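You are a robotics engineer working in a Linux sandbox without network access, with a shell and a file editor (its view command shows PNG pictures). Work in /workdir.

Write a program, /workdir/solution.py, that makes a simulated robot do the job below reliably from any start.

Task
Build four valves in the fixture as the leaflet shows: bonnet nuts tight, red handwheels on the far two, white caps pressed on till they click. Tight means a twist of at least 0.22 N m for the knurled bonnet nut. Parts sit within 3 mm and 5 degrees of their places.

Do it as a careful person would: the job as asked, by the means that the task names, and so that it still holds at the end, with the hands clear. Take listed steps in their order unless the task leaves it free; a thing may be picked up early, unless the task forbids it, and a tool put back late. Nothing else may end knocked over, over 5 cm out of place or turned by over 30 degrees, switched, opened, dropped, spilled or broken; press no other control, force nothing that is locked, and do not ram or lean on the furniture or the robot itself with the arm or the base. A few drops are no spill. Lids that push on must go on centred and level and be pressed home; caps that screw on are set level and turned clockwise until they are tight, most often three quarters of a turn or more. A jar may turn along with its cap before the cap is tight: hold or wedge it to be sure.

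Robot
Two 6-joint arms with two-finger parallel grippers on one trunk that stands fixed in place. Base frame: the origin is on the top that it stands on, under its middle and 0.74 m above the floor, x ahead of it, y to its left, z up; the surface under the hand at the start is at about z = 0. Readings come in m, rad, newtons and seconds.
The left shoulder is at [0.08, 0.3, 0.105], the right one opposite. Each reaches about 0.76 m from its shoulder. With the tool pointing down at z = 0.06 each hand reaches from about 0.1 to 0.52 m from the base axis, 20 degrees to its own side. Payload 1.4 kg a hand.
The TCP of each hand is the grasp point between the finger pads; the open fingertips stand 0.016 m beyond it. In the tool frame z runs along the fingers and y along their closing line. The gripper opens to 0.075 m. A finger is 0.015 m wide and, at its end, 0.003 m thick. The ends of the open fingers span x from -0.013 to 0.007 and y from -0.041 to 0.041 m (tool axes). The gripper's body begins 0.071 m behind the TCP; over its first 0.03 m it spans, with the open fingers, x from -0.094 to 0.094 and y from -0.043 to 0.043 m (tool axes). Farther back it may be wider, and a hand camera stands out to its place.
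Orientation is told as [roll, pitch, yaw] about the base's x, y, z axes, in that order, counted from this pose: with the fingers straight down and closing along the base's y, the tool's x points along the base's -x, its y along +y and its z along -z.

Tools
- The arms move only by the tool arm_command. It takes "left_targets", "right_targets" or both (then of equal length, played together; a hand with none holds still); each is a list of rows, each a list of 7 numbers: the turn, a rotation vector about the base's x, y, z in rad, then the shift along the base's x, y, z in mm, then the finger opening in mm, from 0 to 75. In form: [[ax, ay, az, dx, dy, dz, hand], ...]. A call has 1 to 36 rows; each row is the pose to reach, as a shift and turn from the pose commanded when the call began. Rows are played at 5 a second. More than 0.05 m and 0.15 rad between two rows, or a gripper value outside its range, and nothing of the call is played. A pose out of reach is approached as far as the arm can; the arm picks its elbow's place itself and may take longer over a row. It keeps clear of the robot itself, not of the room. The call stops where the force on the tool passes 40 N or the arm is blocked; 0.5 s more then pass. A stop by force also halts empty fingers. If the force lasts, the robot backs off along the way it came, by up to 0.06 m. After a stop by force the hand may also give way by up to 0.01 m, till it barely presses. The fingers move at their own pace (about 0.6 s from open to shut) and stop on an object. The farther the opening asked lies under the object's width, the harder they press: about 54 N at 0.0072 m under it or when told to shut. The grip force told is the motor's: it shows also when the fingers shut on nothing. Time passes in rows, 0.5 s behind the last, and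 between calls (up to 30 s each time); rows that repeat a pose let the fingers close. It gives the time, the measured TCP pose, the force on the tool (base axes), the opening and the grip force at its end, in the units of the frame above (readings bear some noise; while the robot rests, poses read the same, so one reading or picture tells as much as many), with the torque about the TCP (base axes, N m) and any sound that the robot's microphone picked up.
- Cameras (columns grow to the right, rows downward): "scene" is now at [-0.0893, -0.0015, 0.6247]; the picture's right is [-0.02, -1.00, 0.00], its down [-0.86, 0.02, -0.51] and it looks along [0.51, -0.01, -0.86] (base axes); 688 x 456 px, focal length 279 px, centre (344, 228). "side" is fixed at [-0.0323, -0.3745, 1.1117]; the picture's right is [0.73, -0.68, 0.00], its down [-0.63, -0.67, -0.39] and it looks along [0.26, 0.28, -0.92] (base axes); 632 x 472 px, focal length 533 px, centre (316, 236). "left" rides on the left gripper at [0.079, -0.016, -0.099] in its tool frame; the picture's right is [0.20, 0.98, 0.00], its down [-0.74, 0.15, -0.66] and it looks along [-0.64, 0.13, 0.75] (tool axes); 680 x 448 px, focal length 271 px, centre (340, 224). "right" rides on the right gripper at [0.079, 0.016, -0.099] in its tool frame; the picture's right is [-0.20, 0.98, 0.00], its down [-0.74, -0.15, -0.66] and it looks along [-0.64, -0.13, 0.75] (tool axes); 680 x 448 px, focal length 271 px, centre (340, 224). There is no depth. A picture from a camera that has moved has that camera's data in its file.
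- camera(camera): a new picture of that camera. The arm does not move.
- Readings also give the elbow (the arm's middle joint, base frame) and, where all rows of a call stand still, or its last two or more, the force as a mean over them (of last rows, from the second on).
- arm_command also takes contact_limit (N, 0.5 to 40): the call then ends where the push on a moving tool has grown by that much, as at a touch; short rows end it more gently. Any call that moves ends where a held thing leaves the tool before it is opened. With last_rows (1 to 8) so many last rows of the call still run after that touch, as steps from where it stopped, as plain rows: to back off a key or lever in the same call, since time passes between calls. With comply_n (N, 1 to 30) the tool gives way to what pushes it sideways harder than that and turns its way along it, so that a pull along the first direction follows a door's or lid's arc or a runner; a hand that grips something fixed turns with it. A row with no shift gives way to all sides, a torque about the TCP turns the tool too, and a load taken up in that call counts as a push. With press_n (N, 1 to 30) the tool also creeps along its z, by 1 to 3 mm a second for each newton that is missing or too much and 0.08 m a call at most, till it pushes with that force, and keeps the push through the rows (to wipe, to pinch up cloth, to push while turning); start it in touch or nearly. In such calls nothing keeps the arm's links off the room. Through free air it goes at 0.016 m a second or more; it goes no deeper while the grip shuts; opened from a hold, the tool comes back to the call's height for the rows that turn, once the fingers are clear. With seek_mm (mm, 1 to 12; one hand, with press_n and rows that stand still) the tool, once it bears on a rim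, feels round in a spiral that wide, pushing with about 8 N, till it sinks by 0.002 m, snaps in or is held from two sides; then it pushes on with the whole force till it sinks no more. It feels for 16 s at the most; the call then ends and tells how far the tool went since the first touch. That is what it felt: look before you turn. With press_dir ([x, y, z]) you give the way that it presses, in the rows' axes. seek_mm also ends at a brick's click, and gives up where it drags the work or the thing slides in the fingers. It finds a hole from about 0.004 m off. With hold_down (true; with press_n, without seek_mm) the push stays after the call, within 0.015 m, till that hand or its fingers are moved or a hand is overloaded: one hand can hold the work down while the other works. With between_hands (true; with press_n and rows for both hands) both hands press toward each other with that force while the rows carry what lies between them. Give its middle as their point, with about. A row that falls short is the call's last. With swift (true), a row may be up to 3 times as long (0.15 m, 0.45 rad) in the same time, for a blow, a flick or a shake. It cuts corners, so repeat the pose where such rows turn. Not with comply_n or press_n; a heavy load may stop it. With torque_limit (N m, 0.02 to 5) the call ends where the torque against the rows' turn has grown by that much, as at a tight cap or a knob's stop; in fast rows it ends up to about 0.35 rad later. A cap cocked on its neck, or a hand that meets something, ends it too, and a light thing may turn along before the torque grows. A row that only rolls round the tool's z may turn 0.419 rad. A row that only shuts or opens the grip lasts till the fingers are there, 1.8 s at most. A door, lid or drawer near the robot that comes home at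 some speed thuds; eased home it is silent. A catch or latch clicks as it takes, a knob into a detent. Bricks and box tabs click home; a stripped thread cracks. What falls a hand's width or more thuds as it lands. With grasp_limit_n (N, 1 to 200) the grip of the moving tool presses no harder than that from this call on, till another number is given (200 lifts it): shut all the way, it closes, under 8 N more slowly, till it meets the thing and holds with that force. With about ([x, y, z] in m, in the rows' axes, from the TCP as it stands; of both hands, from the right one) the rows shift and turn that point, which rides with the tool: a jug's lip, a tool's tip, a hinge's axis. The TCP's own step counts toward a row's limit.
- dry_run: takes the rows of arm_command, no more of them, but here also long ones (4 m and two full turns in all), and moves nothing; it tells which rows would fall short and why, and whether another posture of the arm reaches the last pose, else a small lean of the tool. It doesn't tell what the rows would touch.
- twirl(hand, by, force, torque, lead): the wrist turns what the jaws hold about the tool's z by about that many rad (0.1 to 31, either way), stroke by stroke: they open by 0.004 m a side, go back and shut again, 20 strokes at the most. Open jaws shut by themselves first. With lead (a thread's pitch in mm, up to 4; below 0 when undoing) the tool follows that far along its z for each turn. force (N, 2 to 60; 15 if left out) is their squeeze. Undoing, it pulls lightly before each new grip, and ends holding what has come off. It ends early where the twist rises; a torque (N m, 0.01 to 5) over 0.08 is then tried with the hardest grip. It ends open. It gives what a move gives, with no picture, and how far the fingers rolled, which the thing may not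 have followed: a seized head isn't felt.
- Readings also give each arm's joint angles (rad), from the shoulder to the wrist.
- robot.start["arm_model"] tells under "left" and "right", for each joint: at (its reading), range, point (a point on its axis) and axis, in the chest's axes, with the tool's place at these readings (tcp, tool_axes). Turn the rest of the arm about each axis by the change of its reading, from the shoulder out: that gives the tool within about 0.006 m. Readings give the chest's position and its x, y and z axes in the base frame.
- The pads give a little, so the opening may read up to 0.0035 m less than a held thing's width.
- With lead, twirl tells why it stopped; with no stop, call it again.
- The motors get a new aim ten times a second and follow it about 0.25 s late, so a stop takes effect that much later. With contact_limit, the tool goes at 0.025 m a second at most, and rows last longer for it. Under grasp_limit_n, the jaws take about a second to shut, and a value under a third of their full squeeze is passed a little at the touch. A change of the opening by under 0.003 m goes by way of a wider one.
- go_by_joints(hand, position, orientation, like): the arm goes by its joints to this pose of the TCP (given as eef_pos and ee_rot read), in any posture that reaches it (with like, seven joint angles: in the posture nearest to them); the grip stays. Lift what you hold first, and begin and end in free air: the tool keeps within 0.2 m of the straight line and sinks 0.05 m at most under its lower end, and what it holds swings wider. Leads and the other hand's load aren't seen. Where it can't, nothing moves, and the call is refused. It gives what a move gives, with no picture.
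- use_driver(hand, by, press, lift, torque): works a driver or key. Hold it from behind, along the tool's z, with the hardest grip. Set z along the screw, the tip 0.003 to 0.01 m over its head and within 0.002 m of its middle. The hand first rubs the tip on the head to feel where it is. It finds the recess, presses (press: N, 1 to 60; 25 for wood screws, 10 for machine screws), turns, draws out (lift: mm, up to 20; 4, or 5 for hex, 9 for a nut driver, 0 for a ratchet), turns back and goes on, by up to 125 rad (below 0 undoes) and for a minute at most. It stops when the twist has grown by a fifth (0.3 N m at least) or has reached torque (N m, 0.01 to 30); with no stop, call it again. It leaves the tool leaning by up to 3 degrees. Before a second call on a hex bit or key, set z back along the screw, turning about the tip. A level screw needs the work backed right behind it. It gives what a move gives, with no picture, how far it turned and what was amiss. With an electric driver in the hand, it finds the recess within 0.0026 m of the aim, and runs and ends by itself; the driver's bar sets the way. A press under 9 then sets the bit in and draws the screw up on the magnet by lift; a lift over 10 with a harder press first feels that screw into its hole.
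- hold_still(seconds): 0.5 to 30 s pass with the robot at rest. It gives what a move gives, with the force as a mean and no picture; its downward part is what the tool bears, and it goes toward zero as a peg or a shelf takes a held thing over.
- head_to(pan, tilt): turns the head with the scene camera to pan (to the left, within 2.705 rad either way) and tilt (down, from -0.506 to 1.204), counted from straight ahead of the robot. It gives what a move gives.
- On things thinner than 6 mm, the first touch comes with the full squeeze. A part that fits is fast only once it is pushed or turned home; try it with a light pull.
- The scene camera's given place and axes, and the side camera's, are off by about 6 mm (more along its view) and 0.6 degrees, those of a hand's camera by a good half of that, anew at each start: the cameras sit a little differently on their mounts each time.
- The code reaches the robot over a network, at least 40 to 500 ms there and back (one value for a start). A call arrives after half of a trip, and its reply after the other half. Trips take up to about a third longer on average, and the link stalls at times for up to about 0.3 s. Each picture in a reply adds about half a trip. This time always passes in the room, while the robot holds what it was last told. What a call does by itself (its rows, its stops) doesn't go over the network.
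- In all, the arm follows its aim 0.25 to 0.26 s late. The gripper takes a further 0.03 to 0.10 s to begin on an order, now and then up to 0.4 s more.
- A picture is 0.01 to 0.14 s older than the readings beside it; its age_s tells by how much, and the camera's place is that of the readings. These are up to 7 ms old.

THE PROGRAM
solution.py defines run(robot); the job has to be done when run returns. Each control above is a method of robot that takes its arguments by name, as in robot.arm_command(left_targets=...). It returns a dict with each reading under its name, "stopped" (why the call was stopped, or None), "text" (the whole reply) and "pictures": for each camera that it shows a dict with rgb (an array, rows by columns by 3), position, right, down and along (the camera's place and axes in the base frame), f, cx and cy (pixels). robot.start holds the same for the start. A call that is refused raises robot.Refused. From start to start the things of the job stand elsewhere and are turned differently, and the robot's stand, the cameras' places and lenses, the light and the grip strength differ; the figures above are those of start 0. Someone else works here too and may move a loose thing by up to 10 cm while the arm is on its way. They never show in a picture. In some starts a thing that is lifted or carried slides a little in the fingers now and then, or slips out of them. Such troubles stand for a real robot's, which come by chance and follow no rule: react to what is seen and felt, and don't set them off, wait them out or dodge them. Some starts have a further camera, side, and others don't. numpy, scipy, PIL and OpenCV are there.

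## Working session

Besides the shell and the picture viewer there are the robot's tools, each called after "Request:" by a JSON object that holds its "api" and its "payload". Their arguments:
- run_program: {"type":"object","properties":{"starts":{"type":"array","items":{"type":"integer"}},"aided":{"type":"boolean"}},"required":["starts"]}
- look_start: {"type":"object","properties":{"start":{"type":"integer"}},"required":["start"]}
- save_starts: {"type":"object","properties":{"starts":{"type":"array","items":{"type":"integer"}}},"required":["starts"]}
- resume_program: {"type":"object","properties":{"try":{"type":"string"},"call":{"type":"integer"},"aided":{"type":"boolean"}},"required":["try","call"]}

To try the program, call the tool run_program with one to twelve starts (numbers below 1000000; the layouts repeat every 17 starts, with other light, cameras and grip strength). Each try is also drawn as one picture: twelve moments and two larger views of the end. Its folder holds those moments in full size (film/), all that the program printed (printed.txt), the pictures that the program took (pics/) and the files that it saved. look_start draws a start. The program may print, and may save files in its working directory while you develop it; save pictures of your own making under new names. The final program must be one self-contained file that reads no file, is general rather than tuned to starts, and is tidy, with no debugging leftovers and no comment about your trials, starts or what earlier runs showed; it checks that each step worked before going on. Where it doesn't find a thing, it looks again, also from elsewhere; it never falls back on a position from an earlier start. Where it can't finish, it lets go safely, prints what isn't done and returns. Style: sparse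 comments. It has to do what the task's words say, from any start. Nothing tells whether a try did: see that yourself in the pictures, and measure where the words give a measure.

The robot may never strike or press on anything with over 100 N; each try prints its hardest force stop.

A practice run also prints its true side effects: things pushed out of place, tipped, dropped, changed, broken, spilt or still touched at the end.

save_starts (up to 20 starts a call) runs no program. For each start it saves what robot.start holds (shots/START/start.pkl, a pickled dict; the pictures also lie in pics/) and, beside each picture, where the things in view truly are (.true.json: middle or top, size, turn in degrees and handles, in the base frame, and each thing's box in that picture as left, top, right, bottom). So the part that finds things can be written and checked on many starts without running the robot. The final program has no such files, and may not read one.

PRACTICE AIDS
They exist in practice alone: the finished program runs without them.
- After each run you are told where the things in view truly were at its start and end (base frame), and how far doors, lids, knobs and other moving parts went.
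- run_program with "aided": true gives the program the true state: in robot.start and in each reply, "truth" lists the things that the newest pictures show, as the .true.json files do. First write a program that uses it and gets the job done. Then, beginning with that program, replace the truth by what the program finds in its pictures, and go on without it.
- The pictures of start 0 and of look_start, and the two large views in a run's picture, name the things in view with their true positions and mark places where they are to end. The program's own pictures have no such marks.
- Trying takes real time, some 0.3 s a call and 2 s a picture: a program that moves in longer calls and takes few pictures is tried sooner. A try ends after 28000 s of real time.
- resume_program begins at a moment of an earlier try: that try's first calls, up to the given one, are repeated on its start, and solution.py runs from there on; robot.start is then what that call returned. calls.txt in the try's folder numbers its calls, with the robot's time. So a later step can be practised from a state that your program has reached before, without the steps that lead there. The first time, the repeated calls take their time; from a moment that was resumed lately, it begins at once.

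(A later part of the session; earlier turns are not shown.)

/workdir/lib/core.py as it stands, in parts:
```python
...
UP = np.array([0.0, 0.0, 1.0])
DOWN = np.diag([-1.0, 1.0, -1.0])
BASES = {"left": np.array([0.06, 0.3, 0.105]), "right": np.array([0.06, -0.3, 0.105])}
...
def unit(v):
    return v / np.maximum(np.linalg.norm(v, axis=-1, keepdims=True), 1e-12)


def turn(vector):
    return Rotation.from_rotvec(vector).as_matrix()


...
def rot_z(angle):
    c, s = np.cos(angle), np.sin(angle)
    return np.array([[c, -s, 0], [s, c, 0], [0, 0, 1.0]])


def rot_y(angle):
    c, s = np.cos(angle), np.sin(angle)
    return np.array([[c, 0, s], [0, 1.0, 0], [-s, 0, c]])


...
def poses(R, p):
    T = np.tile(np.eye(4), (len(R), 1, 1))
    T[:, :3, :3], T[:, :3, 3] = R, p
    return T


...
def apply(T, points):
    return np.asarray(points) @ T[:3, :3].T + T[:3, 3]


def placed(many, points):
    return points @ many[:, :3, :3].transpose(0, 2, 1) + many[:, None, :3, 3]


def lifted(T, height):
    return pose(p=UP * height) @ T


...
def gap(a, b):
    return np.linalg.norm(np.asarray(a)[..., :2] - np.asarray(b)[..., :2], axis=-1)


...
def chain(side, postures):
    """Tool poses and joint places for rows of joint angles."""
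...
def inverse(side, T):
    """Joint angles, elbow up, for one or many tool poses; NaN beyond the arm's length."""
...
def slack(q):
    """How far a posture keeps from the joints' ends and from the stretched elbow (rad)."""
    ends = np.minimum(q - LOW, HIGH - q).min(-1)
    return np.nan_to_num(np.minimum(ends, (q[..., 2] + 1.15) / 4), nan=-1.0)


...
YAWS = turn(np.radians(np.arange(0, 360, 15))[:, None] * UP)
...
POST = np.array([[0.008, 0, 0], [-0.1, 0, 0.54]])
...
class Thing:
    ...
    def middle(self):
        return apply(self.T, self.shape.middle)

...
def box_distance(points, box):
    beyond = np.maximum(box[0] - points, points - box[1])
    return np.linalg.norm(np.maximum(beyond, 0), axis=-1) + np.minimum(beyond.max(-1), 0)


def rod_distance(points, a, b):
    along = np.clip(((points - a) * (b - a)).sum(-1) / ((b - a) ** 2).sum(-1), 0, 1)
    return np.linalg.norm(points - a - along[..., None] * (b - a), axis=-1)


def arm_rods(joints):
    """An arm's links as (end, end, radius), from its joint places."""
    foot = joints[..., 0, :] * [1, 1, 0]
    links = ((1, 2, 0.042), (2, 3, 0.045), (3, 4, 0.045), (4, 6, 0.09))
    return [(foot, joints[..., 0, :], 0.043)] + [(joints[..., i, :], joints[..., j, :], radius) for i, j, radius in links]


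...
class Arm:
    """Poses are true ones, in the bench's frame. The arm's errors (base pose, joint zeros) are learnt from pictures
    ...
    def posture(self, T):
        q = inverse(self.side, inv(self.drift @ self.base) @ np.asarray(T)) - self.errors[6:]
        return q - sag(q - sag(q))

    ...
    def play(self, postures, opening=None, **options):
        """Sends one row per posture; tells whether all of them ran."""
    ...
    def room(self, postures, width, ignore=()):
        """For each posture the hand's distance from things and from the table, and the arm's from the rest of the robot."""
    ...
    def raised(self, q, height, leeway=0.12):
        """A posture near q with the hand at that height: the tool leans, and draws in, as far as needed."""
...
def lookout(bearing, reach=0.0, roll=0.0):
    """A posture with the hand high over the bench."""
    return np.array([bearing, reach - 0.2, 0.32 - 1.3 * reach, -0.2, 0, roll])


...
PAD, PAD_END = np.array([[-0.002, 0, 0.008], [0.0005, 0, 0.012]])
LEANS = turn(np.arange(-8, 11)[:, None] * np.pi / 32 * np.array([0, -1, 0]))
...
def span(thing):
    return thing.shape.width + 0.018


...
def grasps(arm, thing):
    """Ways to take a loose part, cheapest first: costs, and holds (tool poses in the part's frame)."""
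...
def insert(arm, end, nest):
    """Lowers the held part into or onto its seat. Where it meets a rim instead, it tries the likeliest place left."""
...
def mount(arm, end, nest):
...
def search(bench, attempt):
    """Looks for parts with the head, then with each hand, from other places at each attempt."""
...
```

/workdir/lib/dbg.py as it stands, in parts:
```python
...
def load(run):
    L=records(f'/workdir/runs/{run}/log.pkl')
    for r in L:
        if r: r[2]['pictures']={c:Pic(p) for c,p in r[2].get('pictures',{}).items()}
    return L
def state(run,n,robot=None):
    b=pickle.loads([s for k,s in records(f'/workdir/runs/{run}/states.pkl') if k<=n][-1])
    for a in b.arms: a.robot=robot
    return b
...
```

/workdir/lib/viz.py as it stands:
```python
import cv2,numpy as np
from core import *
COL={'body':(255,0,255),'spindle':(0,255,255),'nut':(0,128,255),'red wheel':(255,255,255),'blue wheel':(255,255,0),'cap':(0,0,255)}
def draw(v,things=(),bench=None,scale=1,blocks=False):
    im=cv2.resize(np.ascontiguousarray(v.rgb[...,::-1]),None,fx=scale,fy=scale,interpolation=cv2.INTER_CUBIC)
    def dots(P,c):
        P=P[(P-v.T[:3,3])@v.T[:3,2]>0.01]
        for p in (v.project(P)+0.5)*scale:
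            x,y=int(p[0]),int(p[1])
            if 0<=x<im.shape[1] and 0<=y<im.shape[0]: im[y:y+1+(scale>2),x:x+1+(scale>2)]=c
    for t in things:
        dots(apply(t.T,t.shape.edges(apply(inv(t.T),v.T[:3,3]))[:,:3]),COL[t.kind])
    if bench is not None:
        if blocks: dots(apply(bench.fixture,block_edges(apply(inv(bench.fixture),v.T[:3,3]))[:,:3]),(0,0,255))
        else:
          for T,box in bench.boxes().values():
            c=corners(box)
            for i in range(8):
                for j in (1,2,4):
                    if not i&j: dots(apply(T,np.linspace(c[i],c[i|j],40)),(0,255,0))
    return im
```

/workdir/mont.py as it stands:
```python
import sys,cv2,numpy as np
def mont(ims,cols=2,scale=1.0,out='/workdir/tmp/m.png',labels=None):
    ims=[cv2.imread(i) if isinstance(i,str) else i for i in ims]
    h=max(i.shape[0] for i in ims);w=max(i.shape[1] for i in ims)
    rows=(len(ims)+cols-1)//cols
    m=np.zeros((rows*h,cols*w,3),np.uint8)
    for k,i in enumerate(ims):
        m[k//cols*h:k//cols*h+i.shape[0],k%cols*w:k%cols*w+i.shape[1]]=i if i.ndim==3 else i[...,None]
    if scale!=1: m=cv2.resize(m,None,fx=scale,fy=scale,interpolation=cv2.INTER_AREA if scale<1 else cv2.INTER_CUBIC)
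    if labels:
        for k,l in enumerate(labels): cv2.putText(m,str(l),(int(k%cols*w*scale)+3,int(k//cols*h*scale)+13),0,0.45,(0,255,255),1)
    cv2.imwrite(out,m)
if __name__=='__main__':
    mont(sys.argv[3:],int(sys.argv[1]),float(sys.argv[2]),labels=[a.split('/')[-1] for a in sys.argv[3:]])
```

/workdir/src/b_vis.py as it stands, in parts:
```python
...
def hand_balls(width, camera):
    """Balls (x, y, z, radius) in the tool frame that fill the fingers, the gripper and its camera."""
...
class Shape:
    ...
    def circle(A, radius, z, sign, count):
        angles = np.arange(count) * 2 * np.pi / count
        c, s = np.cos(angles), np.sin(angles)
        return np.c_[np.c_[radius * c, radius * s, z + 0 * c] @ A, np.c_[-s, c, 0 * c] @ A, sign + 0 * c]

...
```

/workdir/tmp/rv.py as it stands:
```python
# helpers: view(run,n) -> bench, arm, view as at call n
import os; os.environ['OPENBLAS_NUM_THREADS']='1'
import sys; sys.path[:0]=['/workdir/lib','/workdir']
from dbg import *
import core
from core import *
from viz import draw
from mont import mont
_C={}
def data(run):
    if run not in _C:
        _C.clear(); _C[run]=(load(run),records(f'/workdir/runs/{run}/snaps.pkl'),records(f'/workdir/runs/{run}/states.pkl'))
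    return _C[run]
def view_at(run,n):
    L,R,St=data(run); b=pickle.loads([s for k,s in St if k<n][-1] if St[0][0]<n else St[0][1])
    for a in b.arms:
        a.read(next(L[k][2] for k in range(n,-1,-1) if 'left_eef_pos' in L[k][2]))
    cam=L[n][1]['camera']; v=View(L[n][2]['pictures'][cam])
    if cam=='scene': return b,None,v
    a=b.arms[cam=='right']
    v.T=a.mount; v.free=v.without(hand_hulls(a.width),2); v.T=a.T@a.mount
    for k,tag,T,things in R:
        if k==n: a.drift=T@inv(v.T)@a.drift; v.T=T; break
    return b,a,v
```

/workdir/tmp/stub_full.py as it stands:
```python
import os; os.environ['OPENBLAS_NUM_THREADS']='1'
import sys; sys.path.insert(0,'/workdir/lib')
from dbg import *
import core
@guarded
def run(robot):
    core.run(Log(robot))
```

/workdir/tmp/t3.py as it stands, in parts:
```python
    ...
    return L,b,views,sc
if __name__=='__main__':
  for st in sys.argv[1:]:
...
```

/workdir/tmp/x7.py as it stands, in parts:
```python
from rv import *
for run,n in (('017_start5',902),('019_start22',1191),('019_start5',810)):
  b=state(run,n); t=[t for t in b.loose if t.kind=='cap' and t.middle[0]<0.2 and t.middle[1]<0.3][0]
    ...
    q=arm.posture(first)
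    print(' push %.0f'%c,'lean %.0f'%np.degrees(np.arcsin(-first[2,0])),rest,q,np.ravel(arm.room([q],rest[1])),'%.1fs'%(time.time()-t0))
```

```bash
cd /workdir/tmp; cat > x8.py <<'EOF'
from rv import *
b=state('019_start22',1191); t=thing=[t for t in b.loose if t.kind=='cap' and t.middle[0]<0.2 and t.middle[1]<0.3][0]
arm=b.arms[0]; arm.barred=[]
def detail(q,width):
    T, joints = chain(arm.side, np.asarray([q]))
    balls = hand_balls(width, arm.mount[:, 3]); balls = balls[balls[:, 2] < -0.01]
    limb = np.hstack([placed(T, balls[:, :3]), np.linspace(joints[:, 2], joints[:, 3], 5, axis=1)])
    rods = arm_rods(joints[:, None])[:1]+[(base - [0, 0.07, 0.07], base + [0, 0.07, -0.07], 0.035) for base in list(BASES.values())[:1]]
    out=[]
    for a,bb,r in rods:
        d=(rod_distance(limb, a, bb) - r - np.r_[balls[:, 3], [0.06] * 5])[0]; k=d.argmin()
        out.append('%.0f %s'%(d[k]*1000,(balls[k]*1000).round() if k<len(balls) else 'limb'))
    return out
R = (YAWS[:, None, None] @ LEANS[1::2, None] @ turn(np.outer([-0.2, 0, 0.2], [1, 0, 0])) @ DOWN).reshape(-1, 3, 3)
centre=t.middle*[1,1,0]
for opening, side in itertools.product((0.075, 0.002), (1, -1)):
    ways = unit(side * R[:, :, 1] * [1, 1, 0])
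    track = centre + UP * (thing.shape.radius + 0.004) + np.multiply.outer([0.02, 0.04, 0.06], ways)
    far=np.min([gap(track[-1], place) for place in (*BASES.values(), POST[0])], 0)
    back = ((apply(thing.T, thing.shape.points) - centre) @ ways.T).min(0) - 0.009
    first = poses(R,centre + UP * 0.011 + ways * back[:, None] - R @ (PAD_END - [0, side * opening / 2, 0]))
    q=arm.posture(first); ok=(slack(q)>0.025)&(far>0.1)
    r=np.array(arm.room(q[ok],opening)); idx=np.flatnonzero(ok)
    print(opening,side)
    for k in np.argsort(-np.where(r[1]>0,r[2],-1))[:6]:
        i=idx[k]; print('  lean %.0f'%np.degrees(np.arcsin(-first[i,2,0])),ways[i].round(2),'far %.3f'%far[i],q[i].round(2),(r[:,k]*1000).round(),detail(q[i],opening))
c,h=grasps(arm,t); T=t.T@h; q=arm.posture(T)
for k in range(len(c)): print(detail(q[k],span(t)))
EOF
python3 x8.py; ls -la ../runs/014_start0/
```

```text
0.075 1
  lean -39 [0.87 0.5  0.  ] far 0.102 [-0.85  0.29  0.74 -0.3   0.11 -0.18] [-51.   4.   4.] ['38 [  2. -42. -16.   4.]', '4 [  2. -42. -16.   4.]']
  lean -28 [0.87 0.5  0.  ] far 0.102 [-0.83  0.07  0.83 -0.37  0.09 -0.22] [-85.   4.   1.] ['17 [  86.  -16. -108.   27.]', '1 [  2. -42. -16.   4.]']
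  lean -39 [0.97 0.26 0.  ] far 0.111 [-1.03  0.27  0.75 -0.32  0.16 -0.25] [-42.   4.  -1.] ['32 [  2. -42. -16.   4.]', '-1 [  2. -42. -16.   4.]']
  lean -39 [0.92 0.39 0.  ] far 0.107 [-1.01  0.27  0.75 -0.29  0.21 -0.06] [-65.   3.  -1.] ['35 [  2. -42. -16.   4.]', '-1 [  2. -42. -16.   4.]']
  lean -28 [0.97 0.26 0.  ] far 0.111 [-0.99  0.05  0.84 -0.38  0.13 -0.31] [-64.   4.  -2.] ['20 [  86.  -16. -108.   27.]', '-2 [  2. -42. -16.   4.]']
  lean -28 [0.91 0.42 0.  ] far 0.106 [-1.01  0.04  0.84 -0.36  0.2  -0.06] [-106.    4.   -4.] ['14 [  86.  -16. -108.   27.]', '-4 [  2. -42. -16.   4.]']
0.075 -1
  lean -39 [-0.13 -0.99  0.  ] far 0.117 [-0.36  0.26  0.77 -0.31 -0.27  0.06] [-18.   3.  30.] ['30 [  2.  42. -16.   4.]', '32 [  2.  42. -16.   4.]']
  lean -39 [-0.26 -0.97 -0.  ] far 0.113 [-0.52  0.29  0.75 -0.31 -0.17  0.18] [ 7.  4. 29.] ['34 [  2.  42. -16.   4.]', '29 [  2. -42. -16.   4.]']
  lean -39 [-0. -1. -0.] far 0.120 [-0.34  0.27  0.78 -0.33 -0.22  0.25] [ 9.  4. 27.] ['27 [  2.  42. -16.   4.]', '29 [  2.  42. -16.   4.]']
  lean -28 [-0.17 -0.99  0.  ] far 0.116 [-0.37  0.04  0.86 -0.37 -0.26  0.08] [-42.   4.  25.] ['25 [  2.  42. -16.   4.]', '28 [  2.  42. -16.   4.]']
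  lean -39 [-0.39 -0.92  0.  ] far 0.108 [-0.53  0.29  0.74 -0.28 -0.21 -0.02] [-35.   3.  24.] ['37 [  2.  42. -16.   4.]', '24 [  2. -42. -16.   4.]']
  lean -28 [-0.26 -0.97 -0.  ] far 0.113 [-0.54  0.07  0.84 -0.38 -0.14  0.23] [ 7.  4. 24.] ['28 [  2.  42. -16.   4.]', '24 [  2. -42. -16.   4.]']
0.002 1
  lean -39 [0.87 0.5  0.  ] far 0.102 [-1.02  0.28  0.75 -0.3   0.01 -0.05] [-62.   4.   5.] ['36 [  86.  -16. -108.   27.]', '5 [  2.  -6. -16.   4.]']
  lean -28 [ 0.94  0.35 -0.  ] far 0.108 [-0.99  0.08  0.84 -0.35 -0.06 -0.3 ] [-93.   4.   3.] ['16 [  86.  -16. -108.   27.]', '3 [  2.  -6. -16.   4.]']
  lean -28 [0.87 0.5  0.  ] far 0.102 [-1.01  0.05  0.84 -0.37  0.   -0.06] [-103.    4.    2.] ['13 [  86.  -16. -108.   27.]', '2 [  2.  -6. -16.   4.]']
  lean -39 [0.97 0.26 0.  ] far 0.111 [-1.19  0.25  0.78 -0.31  0.06 -0.12] [-82.   4.  -0.] ['30 [  86.  -16. -108.   27.]', '-0 [  2.  -6. -16.   4.]']
  lean -28 [ 1.   0.1 -0. ] far 0.116 [-1.16  0.05  0.87 -0.35 -0.01 -0.39] [-74.   4.  -1.] ['17 [  86.  -16. -108.   27.]', '-1 [-13.  -6. -16.   4.]']
  lean -28 [0.97 0.26 0.  ] far 0.111 [-1.17  0.02  0.87 -0.37  0.05 -0.15] [-124.    4.   -2.] ['8 [  86.  -16. -108.   27.]', '-2 [  2.  -6. -16.   4.]']
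0.002 -1
  lean -39 [-0.5  -0.87 -0.  ] far 0.104 [-0.53  0.29  0.75 -0.3  -0.01 -0.02] [-53.   4.  33.] ['38 [  86.  -16. -108.   27.]', '33 [  2.  -6. -16.   4.]']
  lean -39 [-0.26 -0.97 -0.  ] far 0.113 [-0.35  0.28  0.77 -0.31 -0.06  0.05] [-46.   4.  31.] ['33 [  2.   6. -16.   4.]', '31 [  2.  -6. -16.   4.]']
  lean -39 [-0. -1. -0.] far 0.120 [-0.18  0.25  0.81 -0.32 -0.11  0.12] [-34.   4.  26.] ['26 [  2.   6. -16.   4.]', '28 [  2.  -6. -16.   4.]']
  lean -28 [-0.1 -1.  -0. ] far 0.118 [-0.38  0.08  0.86 -0.35  0.01  0.31] [ 1.  4. 24.] ['25 [  2.   6. -16.   4.]', '24 [  2.  -6. -16.   4.]']
  lean -28 [-0.35 -0.94 -0.  ] far 0.110 [-0.54  0.09  0.84 -0.35  0.06  0.22] [-31.   4.  24.] ['24 [  86.  -16. -108.   27.]', '26 [  2.  -6. -16.   4.]']
  lean -28 [ 0.17 -0.99 -0.  ] far 0.124 [-0.22  0.05  0.89 -0.36 -0.04  0.4 ] [ 3.  4. 20.] ['20 [  2.   6. -16.   4.]', '20 [  2.   6. -16.   4.]']
['19 [  2.  22. -16.   4.]', '22 [  2.  22. -16.   4.]']
['17 [  2.  22. -16.   4.]', '20 [  2.  22. -16.   4.]']
['15 [  2.  22. -16.   4.]', '17 [  2.  22. -16.   4.]']
['12 [  2.  22. -16.   4.]', '14 [  2.  22. -16.   4.]']
['10 [  2.  22. -16.   4.]', '12 [  2.  22. -16.   4.]']
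total 5508
drwxr-xr-x  4 agent agent    4096 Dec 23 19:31 .
drwxr-xr-x 88 agent agent    4096 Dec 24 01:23 ..
-rw-r--r--  1 agent agent    2464 Jan  1  1970 calls.txt
-rw-r--r--  1 agent agent  259530 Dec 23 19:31 dry.pkl
drwxr-xr-x  2 agent agent    4096 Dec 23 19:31 film
-rw-r--r--  1 agent agent 1187202 Jan  1  1970 film.png
-rw-r--r--  1 agent agent 4164957 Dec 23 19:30 log.pkl
drwxr-xr-x  2 agent agent    4096 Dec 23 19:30 pics
-rw-r--r--  1 agent agent       0 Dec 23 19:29 printed.txt
-rw-r--r--  1 agent agent    1587 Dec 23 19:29 solution.py
```

```bash
cd /workdir; cat runs/014_start0/solution.py | head -40; cat > solution.py <<'EOF'
import os; os.environ['OPENBLAS_NUM_THREADS']='1'
import sys; sys.path.insert(0,'/workdir/lib')
from dbg import *
from core import *
@guarded
def run(robot):
    arms=[Arm(robot,s) for s in BASES]
    for arm in arms:
        up, high = arm.raised(arm.q, 0.15), lookout(arm.q[0])
        arm.play(np.vstack([np.linspace(arm.q, up, 3)[1:], np.linspace(up, high, 7)[1:]]), 0.075)
    arms[1].play(np.linspace(arms[1].q,arms[1].rest,12)[1:])
    rng=np.random.default_rng(int(abs(robot.start['left_eef_pos'][2])*1e6)); out=[]
    base=BASES['left']*[1,1,0]
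    def probe(arm,R,tip,bearing,opening,tag):
        rs=np.linspace(0.125,0.05,31); d=rot_z(bearing)[:,0]
        path=poses(np.tile(R,(31,1,1)),base+rs[:,None]*d+UP*0.012-R@tip)
        s=slack(inverse(arm.side,path))
        if s[:24].min()<0.01: return False
        pre=lifted(path[0],0.03); pre[:3,3]+=d*0.06
        if slack(inverse(arm.side,pre))<0: pre=path[0]
        way=chain(arm.side,np.linspace(arm.q,inverse(arm.side,pre),6)[1:])[0]
        arm.opening=opening
        rows=arm.rows(np.concatenate([way,path]))
        for last, row in zip(rows, rows[1:]):
            axis = unit(row[:3]); row[:3] += 2 * np.pi * axis * np.round((last - row)[:3] @ axis / (2 * np.pi))
        text=robot.dry_run(**{arm.side+'_targets':rows.tolist()})['text']
        out.append((arm.side,tag,bearing,opening,path,text)); return True
    def orient(yaw,lean,roll): return rot_z(yaw)@rot_y(-lean)@turn([roll,0,0])@DOWN
    while len(out)<260:
        bearing=rng.choice([-0.77,-0.77,rng.uniform(-1.5,1.0)]); yaw,lean,roll=rng.uniform(-1.5,1.5),rng.uniform(-0.7,0.1),rng.uniform(-0.4,0.4)
        opening=rng.choice([0.002,0.035,0.075]); side=rng.choice([-1,1])*(opening>0.05)
        probe(arms[0],orient(bearing+yaw,lean,roll),PAD_END+[0,side*0.02,0],bearing,opening,(yaw,lean,roll,side))
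    arms[0].opening=arms[1].opening=0.01
    arms[0].play(np.linspace(arms[0].q,arms[0].rest,12)[1:])
    arms[1].play(np.linspace(arms[1].q,lookout(0.6,0.4),14)[1:])
    while len(out)<360:
        bearing=rng.choice([-0.77,-0.77,rng.uniform(-1.5,0)]); yaw,lean,roll=rng.uniform(-3.2,3.2),rng.uniform(-0.7,1.0),rng.uniform(-0.4,0.4)
        probe(arms[1],orient(yaw,lean,roll),PAD_END,bearing,0.035,(yaw,lean,roll,0))
    pickle.dump(out,open('dry.pkl','wb'))
EOF
```

```text
import os; os.environ['OPENBLAS_NUM_THREADS']='1'
import sys; sys.path.insert(0,'/workdir/lib')
from dbg import *
from core import *
@guarded
def run(robot):
    robot=Log(robot)
    arms=[Arm(robot,s) for s in BASES]
    for arm in arms:
        high = np.r_[arm.q[0], arm.rest[1:]]
        arm.play(np.vstack([np.linspace(arm.q, arm.raised(arm.q, 0.15), 3)[1:], np.linspace(arm.raised(arm.q, 0.15), high, 7)[1:]]), 0.04)
    left,right=arms
    right.play(np.linspace(right.q,[-1.6,0.25,-0.2,-0.15,0,0],16)[1:])
    robot.head_to(pan=-0.7,tilt=0.9); robot.camera(camera='scene')
    rng=np.random.default_rng(int(abs(robot.start['left_eef_pos'][0])*1e5)); out=[]
    for centre,count in (((0.06,0.3),50),((0.06,-0.3),30),((0,0),50)):
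        k=0
        while k<count:
            a=rng.uniform(-2,2); r=rng.uniform(0.05,0.11)+(centre==(0,0))*rng.uniform(0,0.1)
            R=rot_z(rng.uniform(-3.2,3.2))@rot_y(-rng.uniform(-0.7,1.0))@DOWN
            q=inverse('left',pose(R,[centre[0]+r*np.cos(a),centre[1]+r*np.sin(a),0.025]))
            if slack(q)<0.02: continue
            k+=1
            up=np.array([q[0],-0.2,0.32,-0.2,0,q[5]])
            Q=np.vstack([np.linspace(left.q,up,7)[1:],up+(1-np.linspace(1,0,31)[1:,None]**1.6)*(q-up)])
            rows=[np.r_[turn_of(T[:3,:3]@left.aim[:3,:3].T),(T[:3,3]-left.aim[:3,3])*1000,40].tolist() for T in chain('left',Q)[0]]
            try: o=robot._r.dry_run(left_targets=rows)['text']
            except robot.Refused as e: o='REFUSED '+str(e)
            out.append((centre,Q,right.q,o))
    pickle.dump(out,open('dry.pkl','wb'))
```

Request:
{"api": "run_program", "payload": {"starts": [5,22,0,1], "aided": true}}

```text
start 5: the program ran to its end; ended at 56 s after 365 calls; force stops 0; side effects: none; picture: runs/021_start5/film.png
truly, at the start (base frame, m): nickel-plated valve body middle [0.264, 0.354, 0.025], turned -84.0 degrees; valve spindle middle [0.181, 0.229, 0.032], turned -88.0 degrees; red handwheel middle [0.244, -0.108, 0.007], turned 160.0 degrees; nickel-plated valve body middle [0.143, 0.133, 0.025], turned 83.0 degrees; valve spindle middle [0.587, 0.223, 0.032], turned 61.0 degrees; red handwheel middle [0.488, -0.317, 0.007], turned 162.0 degrees; nickel-plated valve body middle [0.176, -0.195, 0.025], turned 152.0 degrees; valve spindle middle [0.417, 0.218, 0.032], turned -92.0 degrees; blue handwheel middle [0.362, -0.385, 0.007], turned 150.0 degrees; nickel-plated valve body middle [0.273, -0.218, 0.025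], turned 73.0 degrees; valve spindle middle [0.419, 0.264, 0.032], turned 113.0 degrees; blue handwheel middle [0.414, -0.144, 0.007], turned 140.0 degrees; knurled bonnet nut middle [0.18, -0.036, 0.009], turned -115.0 degrees; white spindle cap middle [0.441, 0.112, 0.007], turned -101.0 degrees; knurled bonnet nut middle [0.14, -0.107, 0.009], turned 66.0 degrees; white spindle cap middle [0.483, 0.068, 0.007], turned 54.0 degrees
truly, at the end (base frame, m): nickel-plated valve body middle [0.264, 0.354, 0.025], turned -84.0 degrees; valve spindle middle [0.181, 0.229, 0.032], turned -88.0 degrees; red handwheel middle [0.244, -0.108, 0.007], turned 160.0 degrees; nickel-plated valve body middle [0.143, 0.133, 0.025], turned 83.0 degrees; valve spindle middle [0.587, 0.223, 0.032], turned 61.0 degrees; red handwheel middle [0.488, -0.317, 0.007], turned 162.0 degrees; nickel-plated valve body middle [0.176, -0.195, 0.025], turned 152.0 degrees; valve spindle middle [0.417, 0.218, 0.032], turned -92.0 degrees; blue handwheel middle [0.362, -0.385, 0.007], turned 150.0 degrees; nickel-plated valve body middle [0.273, -0.218, 0.025], turned 73.0 degrees; valve spindle middle [0.419, 0.264, 0.032], turned 113.0 degrees; blue handwheel middle [0.414, -0.144, 0.007], turned 140.0 degrees; knurled bonnet nut middle [0.18, -0.036, 0.009], turned -115.0 degrees; white spindle cap middle [0.441, 0.112, 0.007], turned -101.0 degrees; knurled bonnet nut middle [0.14, -0.107, 0.009], turned 66.0 degrees; white spindle cap middle [0.483, 0.068, 0.007], turned 54.0 degrees

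start 22: the program ran to its end; ended at 64 s after 365 calls; force stops 0; side effects: none; picture: runs/021_start22/film.png
truly, at the start (base frame, m): nickel-plated valve body middle [0.264, 0.354, 0.025], turned -84.0 degrees; valve spindle middle [0.181, 0.229, 0.032], turned -88.0 degrees; red handwheel middle [0.244, -0.108, 0.007], turned 160.0 degrees; nickel-plated valve body middle [0.143, 0.133, 0.025], turned 83.0 degrees; valve spindle middle [0.587, 0.223, 0.032], turned 61.0 degrees; red handwheel middle [0.488, -0.317, 0.007], turned 162.0 degrees; nickel-plated valve body middle [0.176, -0.195, 0.025], turned 152.0 degrees; valve spindle middle [0.417, 0.218, 0.032], turned -92.0 degrees; blue handwheel middle [0.362, -0.385, 0.007], turned 150.0 degrees; nickel-plated valve body middle [0.273, -0.218, 0.025], turned 73.0 degrees; valve spindle middle [0.419, 0.264, 0.032], turned 113.0 degrees; blue handwheel middle [0.414, -0.144, 0.007], turned 140.0 degrees; knurled bonnet nut middle [0.18, -0.036, 0.009], turned -115.0 degrees; white spindle cap middle [0.441, 0.112, 0.007], turned -101.0 degrees; knurled bonnet nut middle [0.14, -0.107, 0.009], turned 66.0 degrees; white spindle cap middle [0.483, 0.068, 0.007], turned 54.0 degrees
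truly, at the end (base frame, m): nickel-plated valve body middle [0.264, 0.354, 0.025], turned -84.0 degrees; valve spindle middle [0.181, 0.229, 0.032], turned -88.0 degrees; red handwheel middle [0.244, -0.108, 0.007], turned 160.0 degrees; nickel-plated valve body middle [0.143, 0.133, 0.025], turned 83.0 degrees; valve spindle middle [0.587, 0.223, 0.032], turned 61.0 degrees; red handwheel middle [0.488, -0.317, 0.007], turned 162.0 degrees; nickel-plated valve body middle [0.176, -0.195, 0.025], turned 152.0 degrees; valve spindle middle [0.417, 0.218, 0.032], turned -92.0 degrees; blue handwheel middle [0.362, -0.385, 0.007], turned 150.0 degrees; nickel-plated valve body middle [0.273, -0.218, 0.025], turned 73.0 degrees; valve spindle middle [0.419, 0.264, 0.032], turned 113.0 degrees; blue handwheel middle [0.414, -0.144, 0.007], turned 140.0 degrees; knurled bonnet nut middle [0.18, -0.036, 0.009], turned -115.0 degrees; white spindle cap middle [0.441, 0.112, 0.007], turned -101.0 degrees; knurled bonnet nut middle [0.14, -0.107, 0.009], turned 66.0 degrees; white spindle cap middle [0.483, 0.068, 0.007], turned 54.0 degrees

start 0: the program ran to its end; ended at 92 s after 365 calls; force stops 0; side effects: none; picture: runs/021_start0/film.png
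truly, at the start (base frame, m): nickel-plated valve body middle [0.154, 0.183, 0.025], turned 84.0 degrees; valve spindle middle [0.23, 0.155, 0.032], turned -124.0 degrees; red handwheel middle [0.504, -0.164, 0.007], turned -139.0 degrees; nickel-plated valve body middle [0.507, 0.026, 0.025], turned -171.0 degrees; valve spindle middle [0.149, -0.073, 0.032], turned 61.0 degrees; red handwheel middle [0.428, -0.568, 0.007], turned 162.0 degrees; nickel-plated valve body middle [0.215, -0.239, 0.025], turned 51.0 degrees; valve spindle middle [0.305, 0.235, 0.032], turned 175.0 degrees; blue handwheel middle [0.407, -0.482, 0.007], turned -148.0 degrees; nickel-plated valve body middle [0.561, -0.4, 0.025], turned 163.0 degrees; valve spindle middle [0.432, 0.195, 0.032], turned -13.0 degrees; blue handwheel middle [0.473, -0.246, 0.007], turned 26.0 degrees; knurled bonnet nut middle [0.149, -0.138, 0.009], turned -115.0 degrees; white spindle cap middle [0.341, 0.38, 0.007], turned 129.0 degrees; knurled bonnet nut middle [0.351, -0.222, 0.009], turned 127.0 degrees; white spindle cap middle [0.141, 0.283, 0.007], turned 174.0 degrees
truly, at the end (base frame, m): nickel-plated valve body middle [0.154, 0.183, 0.025], turned 84.0 degrees; valve spindle middle [0.23, 0.155, 0.032], turned -124.0 degrees; red handwheel middle [0.504, -0.164, 0.007], turned -139.0 degrees; nickel-plated valve body middle [0.507, 0.026, 0.025], turned -171.0 degrees; valve spindle middle [0.149, -0.073, 0.032], turned 61.0 degrees; red handwheel middle [0.428, -0.568, 0.007], turned 162.0 degrees; nickel-plated valve body middle [0.215, -0.239, 0.025], turned 51.0 degrees; valve spindle middle [0.305, 0.235, 0.032], turned 175.0 degrees; blue handwheel middle [0.407, -0.482, 0.007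], turned -148.0 degrees; nickel-plated valve body middle [0.561, -0.4, 0.025], turned 163.0 degrees; valve spindle middle [0.432, 0.195, 0.032], turned -13.0 degrees; blue handwheel middle [0.473, -0.246, 0.007], turned 26.0 degrees; knurled bonnet nut middle [0.149, -0.138, 0.009], turned -115.0 degrees; white spindle cap middle [0.341, 0.38, 0.007], turned 129.0 degrees; knurled bonnet nut middle [0.351, -0.222, 0.009], turned 127.0 degrees; white spindle cap middle [0.141, 0.283, 0.007], turned 174.0 degrees

start 1: the program ran to its end; ended at 36 s after 365 calls; force stops 0; side effects: none; picture: runs/021_start1/film.png
truly, at the start (base frame, m): nickel-plated valve body middle [0.484, 0.385, 0.025], turned -83.0 degrees; valve spindle middle [0.22, 0.519, 0.032], turned -30.0 degrees; red handwheel middle [0.324, -0.056, 0.007], turned 78.0 degrees; nickel-plated valve body middle [0.411, -0.028, 0.025], turned -99.0 degrees; valve spindle middle [0.411, 0.34, 0.032], turned -153.0 degrees; red handwheel middle [0.503, -0.23, 0.007], turned 5.0 degrees; nickel-plated valve body middle [0.065, 0.112, 0.025], turned -145.0 degrees; valve spindle middle [0.22, 0.395, 0.032], turned 97.0 degrees; blue handwheel middle [0.427, -0.331, 0.007], turned 127.0 degrees; nickel-plated valve body middle [0.027, -0.15, 0.025], turned 105.0 degrees; valve spindle middle [0.279, 0.539, 0.032], turned 68.0 degrees; blue handwheel middle [0.427, -0.164, 0.007], turned -68.0 degrees; knurled bonnet nut middle [0.209, -0.143, 0.009], turned 146.0 degrees; white spindle cap middle [0.36, 0.517, 0.007], turned -34.0 degrees; knurled bonnet nut middle [0.091, -0.051, 0.009], turned -114.0 degrees; white spindle cap middle [0.401, 0.226, 0.007], turned 88.0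 degrees
truly, at the end (base frame, m): nickel-plated valve body middle [0.484, 0.385, 0.025], turned -83.0 degrees; valve spindle middle [0.22, 0.519, 0.032], turned -30.0 degrees; red handwheel middle [0.324, -0.056, 0.007], turned 78.0 degrees; nickel-plated valve body middle [0.411, -0.028, 0.025], turned -99.0 degrees; valve spindle middle [0.411, 0.34, 0.032], turned -153.0 degrees; red handwheel middle [0.503, -0.23, 0.007], turned 5.0 degrees; nickel-plated valve body middle [0.065, 0.112, 0.025], turned -145.0 degrees; valve spindle middle [0.22, 0.395, 0.032], turned 97.0 degrees; blue handwheel middle [0.427, -0.331, 0.007], turned 127.0 degrees; nickel-plated valve body middle [0.027, -0.15, 0.025], turned 105.0 degrees; valve spindle middle [0.279, 0.539, 0.032], turned 68.0 degrees; blue handwheel middle [0.427, -0.164, 0.007], turned -68.0 degrees; knurled bonnet nut middle [0.209, -0.143, 0.009], turned 146.0 degrees; white spindle cap middle [0.36, 0.517, 0.007], turned -34.0 degrees; knurled bonnet nut middle [0.091, -0.051, 0.009], turned -114.0 degrees; white spindle cap middle [0.401, 0.226, 0.007], turned 88.0 degrees
```

```bash
cd /workdir; cp tmp/stub_full.py solution.py; cd tmp; cat > x9.py <<'EOF'
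from rv import *
import glob
D=[r for f in sorted(glob.glob('../runs/021_start*/dry.pkl')) for r in pickle.load(open(f,'rb'))]
rs=np.linspace(0.125,0.05,31)
rows=[]
for side,tag,bearing,opening,path,text in D:
    m=re.search(r'short: row ([\d, ]+)',text)
    short=[int(x) for x in m[1].replace(' ','').split(',') if x] if m else []
    # first row of the final run of failures
    k=37
    while k-1 in short: k-=1
    rows.append((side,tag,bearing,opening,k-6,path,text))
if __name__=='__main__':
  for s in ('left','right'):
    print(s)
    sel=[r for r in rows if r[0]==s and r[2]==-0.77]
    print(len(sel))
    for r in sorted(sel,key=lambda r:-r[4])[:45]:
        print(' yaw %.0f lean %.0f roll %.0f side %d'%(*np.degrees(r[1][:3]),r[1][3]),'open',r[3],'rmin %.3f'%rs[max(r[4]-1,0)],r[6][r[6].find('(row'):][:60])
EOF
python3 x9.py
```

```text
left
673
 yaw 38 lean -35 roll 11 side 1 open 0.075 rmin 0.050 h
 yaw 49 lean -35 roll 13 side 1 open 0.075 rmin 0.050 h
 yaw 28 lean -32 roll 22 side 1 open 0.075 rmin 0.050 h
 yaw 44 lean -34 roll 11 side 0 open 0.035 rmin 0.050 h
 yaw 48 lean -36 roll 19 side 0 open 0.002 rmin 0.053 (row 36: the arm would meet the robot's body; short by 0.003
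 yaw 45 lean -31 roll 7 side 0 open 0.002 rmin 0.053 (row 36: the arm would meet the robot's body; short by 0.004
 yaw 39 lean -27 roll -8 side 1 open 0.075 rmin 0.053 (row 36: the arm would meet the robot's body; short by 0.005
 yaw 37 lean -39 roll 8 side 0 open 0.002 rmin 0.055 (row 35: the arm would meet the robot's body; short by 0.003
 yaw 49 lean -33 roll 16 side 0 open 0.002 rmin 0.055 (row 35: the arm would meet the robot's body; short by 0.003
 yaw 45 lean -26 roll 5 side 0 open 0.002 rmin 0.055 (row 35: the arm would meet the robot's body; short by 0.004
 yaw 37 lean -27 roll -6 side 1 open 0.075 rmin 0.055 (row 35: the arm would meet the robot's body; short by 0.003
 yaw 41 lean -36 roll -12 side 1 open 0.075 rmin 0.055 (row 35: the arm would meet the robot's body; short by 0.003
 yaw 50 lean -34 roll 3 side 0 open 0.035 rmin 0.055 (row 35: the arm would meet the robot's body; short by 0.005
 yaw 47 lean -22 roll 22 side 0 open 0.035 rmin 0.057 (row 34: the arm would meet the robot's body; short by 0.003
 yaw 32 lean -21 roll 8 side 1 open 0.075 rmin 0.057 (row 34: the arm would meet the robot's body; short by 0.004
 yaw 48 lean -24 roll 15 side 0 open 0.035 rmin 0.057 (row 34: the arm would meet the robot's body; short by 0.004
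 yaw 41 lean -27 roll 7 side 0 open 0.035 rmin 0.057 (row 34: the arm would meet the robot's body; short by 0.003
 yaw 23 lean -39 roll 9 side 1 open 0.075 rmin 0.057 (row 34: the arm would meet the robot's body; short by 0.006
 yaw 52 lean -28 roll 14 side 0 open 0.035 rmin 0.057 (row 34: the arm would meet the robot's body; short by 0.005
 yaw 60 lean -39 roll 6 side 0 open 0.035 rmin 0.060 (row 33: the arm would meet the robot's body; short by 0.005
 yaw 40 lean -17 roll 20 side 0 open 0.035 rmin 0.060 (row 33: the arm would meet the robot's body; short by 0.003
 yaw 53 lean -29 roll 16 side 0 open 0.002 rmin 0.060 (row 33: the arm would meet the robot's body; short by 0.004
 yaw 50 lean -21 roll 22 side 0 open 0.035 rmin 0.060 (row 33: the arm would meet the robot's body; short by 0.003
 yaw 58 lean -35 roll 13 side 0 open 0.002 rmin 0.060 (row 33: the arm would meet the robot's body; short by 0.004
 yaw 29 lean -33 roll 11 side 0 open 0.002 rmin 0.062 (row 32: the arm would meet the robot's body; short by 0.005
 yaw 54 lean -23 roll 19 side 0 open 0.002 rmin 0.062 (row 32: the arm would meet the robot's body; short by 0.004
 yaw 25 lean -40 roll -1 side 0 open 0.035 rmin 0.062 (row 32: the arm would meet the robot's body; short by 0.005
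 yaw 58 lean -37 roll -8 side 0 open 0.002 rmin 0.062 (row 32: the arm would meet the robot's body; short by 0.005
 yaw 43 lean -37 roll -6 side 0 open 0.002 rmin 0.062 (row 32: the arm would meet the robot's body; short by 0.004
 yaw 52 lean -23 roll -2 side 0 open 0.035 rmin 0.065 (row 31: the arm would meet the robot's body; short by 0.003
 yaw 56 lean -29 roll -2 side 0 open 0.002 rmin 0.065 (row 31: the arm would meet the robot's body; short by 0.004
 yaw 60 lean -30 roll 15 side 0 open 0.035 rmin 0.065 (row 31: the arm would meet the robot's body; short by 0.004
 yaw 47 lean -34 roll -18 side 1 open 0.075 rmin 0.065 (row 31: the arm would meet the robot's body; short by 0.004
 yaw 31 lean -31 roll -1 side 0 open 0.035 rmin 0.065 (row 31: the arm would meet the robot's body; short by 0.004
 yaw 76 lean -23 roll 20 side 1 open 0.075 rmin 0.065 (row 31: the arm would meet the robot's body; short by 0.004
 yaw 31 lean -26 roll 8 side 0 open 0.002 rmin 0.065 (row 31: the arm would meet the robot's body; short by 0.003
 yaw 43 lean -13 roll 10 side 1 open 0.075 rmin 0.065 (row 31: the arm would meet the robot's body; short by 0.004
 yaw 77 lean -26 roll 16 side 1 open 0.075 rmin 0.068 (row 30: the arm would meet the robot's body; short by 0.003
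 yaw 33 lean -17 roll 7 side 0 open 0.002 rmin 0.068 (row 30: the arm would meet the robot's body; short by 0.004
 yaw 44 lean -13 roll 9 side 1 open 0.075 rmin 0.068 (row 30: the arm would meet the robot's body; short by 0.004
 yaw 41 lean -16 roll -10 side 1 open 0.075 rmin 0.068 (row 30: the arm would meet the robot's body; short by 0.004
 yaw 30 lean -16 roll 19 side 0 open 0.035 rmin 0.068 (row 30: the arm would meet the robot's body; short by 0.005
 yaw 57 lean -28 roll -3 side 0 open 0.035 rmin 0.068 (row 30: the arm would meet the robot's body; short by 0.004
 yaw 50 lean -18 roll 10 side 0 open 0.035 rmin 0.068 (row 30: the arm would meet the robot's body; short by 0.004
 yaw 34 lean -8 roll 16 side 0 open 0.002 rmin 0.068 (row 30: the arm would meet the robot's body; short by 0.005
right
263
 yaw -4 lean -35 roll 17 side 0 open 0.035 rmin 0.050 h
 yaw 0 lean -40 roll 22 side 0 open 0.035 rmin 0.050 h
 yaw 24 lean -4 roll 22 side 0 open 0.035 rmin 0.055 (row 35: the arm would meet the robot's body; short by 0.005
 yaw -6 lean -27 roll 19 side 0 open 0.035 rmin 0.057 (row 34: the arm would meet the robot's body; short by 0.006
 yaw -38 lean -33 roll -7 side 0 open 0.035 rmin 0.057 (row 34: the arm would meet the robot's body; short by 0.004
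 yaw -30 lean -39 roll 0 side 0 open 0.035 rmin 0.057 (row 34: the arm would meet the robot's body; short by 0.003
 yaw -14 lean -28 roll 13 side 0 open 0.035 rmin 0.060 (row 33: the arm would meet the robot's body; short by 0.005
 yaw -23 lean -40 roll 16 side 0 open 0.035 rmin 0.060 (row 33: the arm would meet the robot's body; short by 0.005
 yaw -12 lean -25 roll 13 side 0 open 0.035 rmin 0.062 (row 32: the arm would meet the robot's body; short by 0.004
 yaw 109 lean 51 roll 17 side 0 open 0.035 rmin 0.062 (row 32: the arm would meet the robot's body; short by 0.005
 yaw 117 lean 46 roll 16 side 0 open 0.035 rmin 0.062 (row 32: the arm would meet the robot's body; short by 0.004
 yaw -25 lean -26 roll 2 side 0 open 0.035 rmin 0.062 (row 32: the arm would meet the robot's body; short by 0.004
 yaw -28 lean -27 roll 4 side 0 open 0.035 rmin 0.062 (row 32: the arm would meet the robot's body; short by 0.005
 yaw -26 lean -33 roll 8 side 0 open 0.035 rmin 0.062 (row 32: the arm would meet the robot's body; short by 0.003
 yaw -14 lean -29 roll 22 side 0 open 0.035 rmin 0.062 (row 32: the arm would meet the robot's body; short by 0.005
 yaw 95 lean 53 roll 22 side 0 open 0.035 rmin 0.065 (row 31: the arm would meet the robot's body; short by 0.004
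 yaw -23 lean -32 roll 21 side 0 open 0.035 rmin 0.065 (row 31: the arm would meet the robot's body; short by 0.005
 yaw -21 lean -31 roll 22 side 0 open 0.035 rmin 0.065 (row 31: the arm would meet the robot's body; short by 0.005
 yaw 8 lean -1 roll 22 side 0 open 0.035 rmin 0.065 (row 31: the arm would meet the robot's body; short by 0.004
 yaw -14 lean -21 roll 18 side 0 open 0.035 rmin 0.065 (row 31: the arm would meet the robot's body; short by 0.004
 yaw 115 lean 54 roll 14 side 0 open 0.035 rmin 0.065 (row 31: the arm would meet the robot's body; short by 0.004
 yaw 116 lean 57 roll 15 side 0 open 0.035 rmin 0.065 (row 31: the arm would meet the robot's body; short by 0.003
 yaw 102 lean 46 roll 19 side 0 open 0.035 rmin 0.065 (row 31: the arm would meet the robot's body; short by 0.004
 yaw 128 lean 54 roll 13 side 0 open 0.035 rmin 0.065 (row 31: the arm would meet the robot's body; short by 0.005
 yaw 106 lean 37 roll 18 side 0 open 0.035 rmin 0.065 (row 31: the arm would meet the robot's body; short by 0.003
 yaw 116 lean 49 roll 12 side 0 open 0.035 rmin 0.068 (row 30: the arm would meet the robot's body; short by 0.004
 yaw -36 lean -22 roll -0 side 0 open 0.035 rmin 0.068 (row 30: the arm would meet the other arm; short by 0.003 m 
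 yaw 96 lean 36 roll 18 side 0 open 0.035 rmin 0.068 (row 30: the arm would meet the robot's body; short by 0.005
 yaw 91 lean 40 roll 20 side 0 open 0.035 rmin 0.068 (row 30: the arm would meet the robot's body; short by 0.005
 yaw -33 lean -26 roll 9 side 0 open 0.035 rmin 0.070 (row 29: the arm would meet the robot's body; short by 0.004
 yaw 25 lean 4 roll 19 side 0 open 0.035 rmin 0.070 (row 29: the arm would meet the robot's body; short by 0.004
 yaw 172 lean 55 roll -18 side 0 open 0.035 rmin 0.070 (row 29: the arm would meet the robot's body; short by 0.004
 yaw 106 lean 53 roll 11 side 0 open 0.035 rmin 0.070 (row 29: the arm would meet the robot's body; short by 0.005
 yaw 82 lean 53 roll 22 side 0 open 0.035 rmin 0.070 (row 29: the arm would meet the robot's body; short by 0.005
 yaw 96 lean 27 roll 19 side 0 open 0.035 rmin 0.070 (row 29: the arm would meet the robot's body; short by 0.004
 yaw 146 lean 53 roll -2 side 0 open 0.035 rmin 0.073 (row 28: the arm would meet the robot's body; short by 0.004
 yaw -37 lean -23 roll 9 side 0 open 0.035 rmin 0.073 (row 28: the arm would meet the robot's body; short by 0.004
 yaw 116 lean 52 roll 7 side 0 open 0.035 rmin 0.073 (row 28: the arm would meet the robot's body; short by 0.005
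 yaw 100 lean 44 roll 13 side 0 open 0.035 rmin 0.073 (row 28: the arm would meet the robot's body; short by 0.004
 yaw -31 lean -19 roll 15 side 0 open 0.035 rmin 0.075 (row 27: the arm would meet the robot's body; short by 0.005
 yaw 139 lean 42 roll 7 side 0 open 0.035 rmin 0.075 (row 27: the arm would meet the robot's body; short by 0.004
 yaw 13 lean 7 roll 22 side 0 open 0.035 rmin 0.075 (row 27: the arm would meet the robot's body; short by 0.004
 yaw 172 lean 45 roll -13 side 0 open 0.035 rmin 0.075 (row 27: the arm would meet the robot's body; short by 0.005
 yaw 174 lean 47 roll -20 side 0 open 0.035 rmin 0.075 (row 27: the arm would meet the robot's body; short by 0.004
 yaw 117 lean 42 roll 8 side 0 open 0.035 rmin 0.075 (row 27: the arm would meet the robot's body; short by 0.004
```

```bash
cd /workdir/tmp; cat > x10.py <<'EOF'
from x9 import *
B=[r for r in rows if 2<r[4]<31 and "robot's body" in r[6]]
print(len(B),len(rows), sum('other arm' in r[6] for r in rows))
T=np.array([r[5][r[4]] for r in B]); W=np.array([r[3] for r in B]); base=BASES['left']*[1,1,0]
cam=np.array([0.079,0,0])
def model(p,zcut):
    box=np.array([[-p[0],-p[1],0],[p[0],p[1],p[2]]]); d=np.zeros(len(B))
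    for w in set(W):
        balls=hand_balls(w*p[4]+p[5],cam)[:-1]; balls=balls[balls[:,2]<zcut]
        d[W==w]=(box_distance(placed(T[W==w],balls[:,:3])-base,box)-balls[:,3]).min(1)
    return d-p[3]
for zcut in (1,0.01,0,-0.01,-0.02,-0.04):
    f=least_squares(lambda p:model(p,zcut),[0.036,0.1,0.06,0.01,1,0],loss='soft_l1',f_scale=0.002,x_scale=[.01,.01,.01,.01,.3,.01])
    print(zcut,f.x,np.percentile(f.fun*1000,[2,10,25,50,75,90,98]))
EOF
python3 x10.py
```

```text
870 1440 22
1 [ 0.118  0.138  0.052 -0.029 -0.324  0.06 ] [-4.059 -1.617 -0.744  0.086  0.817  1.391  2.553]
0.01 [ 0.125  0.136  0.057 -0.031  0.408  0.008] [-3.853 -1.684 -0.782  0.118  0.657  1.266  3.129]
0 [ 0.128  0.137  0.057 -0.032  0.405 -0.   ] [-4.033 -1.816 -0.743  0.168  0.653  1.229  3.025]
-0.01 [ 0.137  0.154  0.075 -0.042  0.49  -0.002] [-4.401 -2.481 -1.421  0.278  0.93   2.136  3.958]
-0.02 [ 0.153  0.169  0.099 -0.056  0.421 -0.005] [-3.958 -3.196 -1.318  0.062  1.146  2.289  4.52 ]
-0.04 [ 0.18   0.197  0.132 -0.076 -1.182  0.034] [-5.067 -2.86  -1.238 -0.072  1.279  3.097  5.241]
```

```bash
cd /workdir/tmp; cat > x10.py <<'EOF'
from x9 import *
B=[r for r in rows if 2<r[4]<31 and "robot's body" in r[6]]
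T=np.array([r[5][r[4]] for r in B]); W=np.array([r[3] for r in B]); base=BASES['left']*[1,1,0]
cam=np.array([0.079,0,0])
def model(p,zcut):
    box=np.array([[-p[0],-p[1],-1],[p[0],p[1],p[2]]]); d=np.zeros(len(B))
    for w in set(W):
        balls=hand_balls(w*p[4]+p[5],cam)[:-1]; balls=balls[balls[:,2]<zcut]
        d[W==w]=(box_distance(placed(T[W==w],balls[:,:3])-base,box)-balls[:,3]).min(1)
    return d-p[3]
if __name__=='__main__':
  for zcut in (1,0.01,0,-0.01,-0.02,-0.04):
    f=least_squares(lambda p:model(p,zcut),[0.036,0.08,0.06,0.01,0.9,0.001],loss='soft_l1',f_scale=0.002,x_scale=[.01,.01,.01,.01,.3,.01],bounds=([0,0,0,0.002,0,0],[.1,.15,.2,.08,1,.1]))
    print(zcut,f.x,np.percentile(f.fun*1000,[2,10,25,50,75,90,98]))
  im=np.full((900,700,3),255,np.uint8)
  for r,t in zip(B,T):
    p=t[:3,3]-base; lean=np.degrees(np.arcsin(t[0,2]))
    c=cv2.applyColorMap(np.uint8([[np.clip(128+lean*3,0,255)]]),cv2.COLORMAP_JET)[0,0].tolist()
    cv2.circle(im,(int(100+p[0]*3500),int(450-p[1]*3500)),3,c,-1)
  cv2.rectangle(im,(100-126,450-357),(100+126,450+357),(0,0,0))
  cv2.imwrite('m.png',im)
EOF
python3 x10.py
```

```text
1 [0.1   0.118 0.    0.006 0.    0.003] [-6.171 -1.755 -0.905  0.01   0.838  1.938  5.878]
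0.01 [0.1   0.123 0.008 0.002 0.065 0.004] [-7.593 -4.427 -2.44   0.061  1.995  3.548  6.797]
0 [0.092 0.106 0.014 0.002 0.026 0.022] [-11.344  -7.434  -3.637  -0.136   3.038   6.186  10.857]
-0.01 [0.079 0.099 0.027 0.002 0.177 0.006] [-11.446  -7.968  -4.798  -0.513   3.648   6.987  17.235]
-0.02 [0.08  0.094 0.039 0.002 0.195 0.   ] [-13.754  -9.441  -5.198  -0.391   3.581   7.185  20.46 ]
-0.04 [0.068 0.08  0.025 0.031 0.216 0.   ] [-16.962 -10.143  -5.071  -0.044   4.714   8.736  20.277]
```

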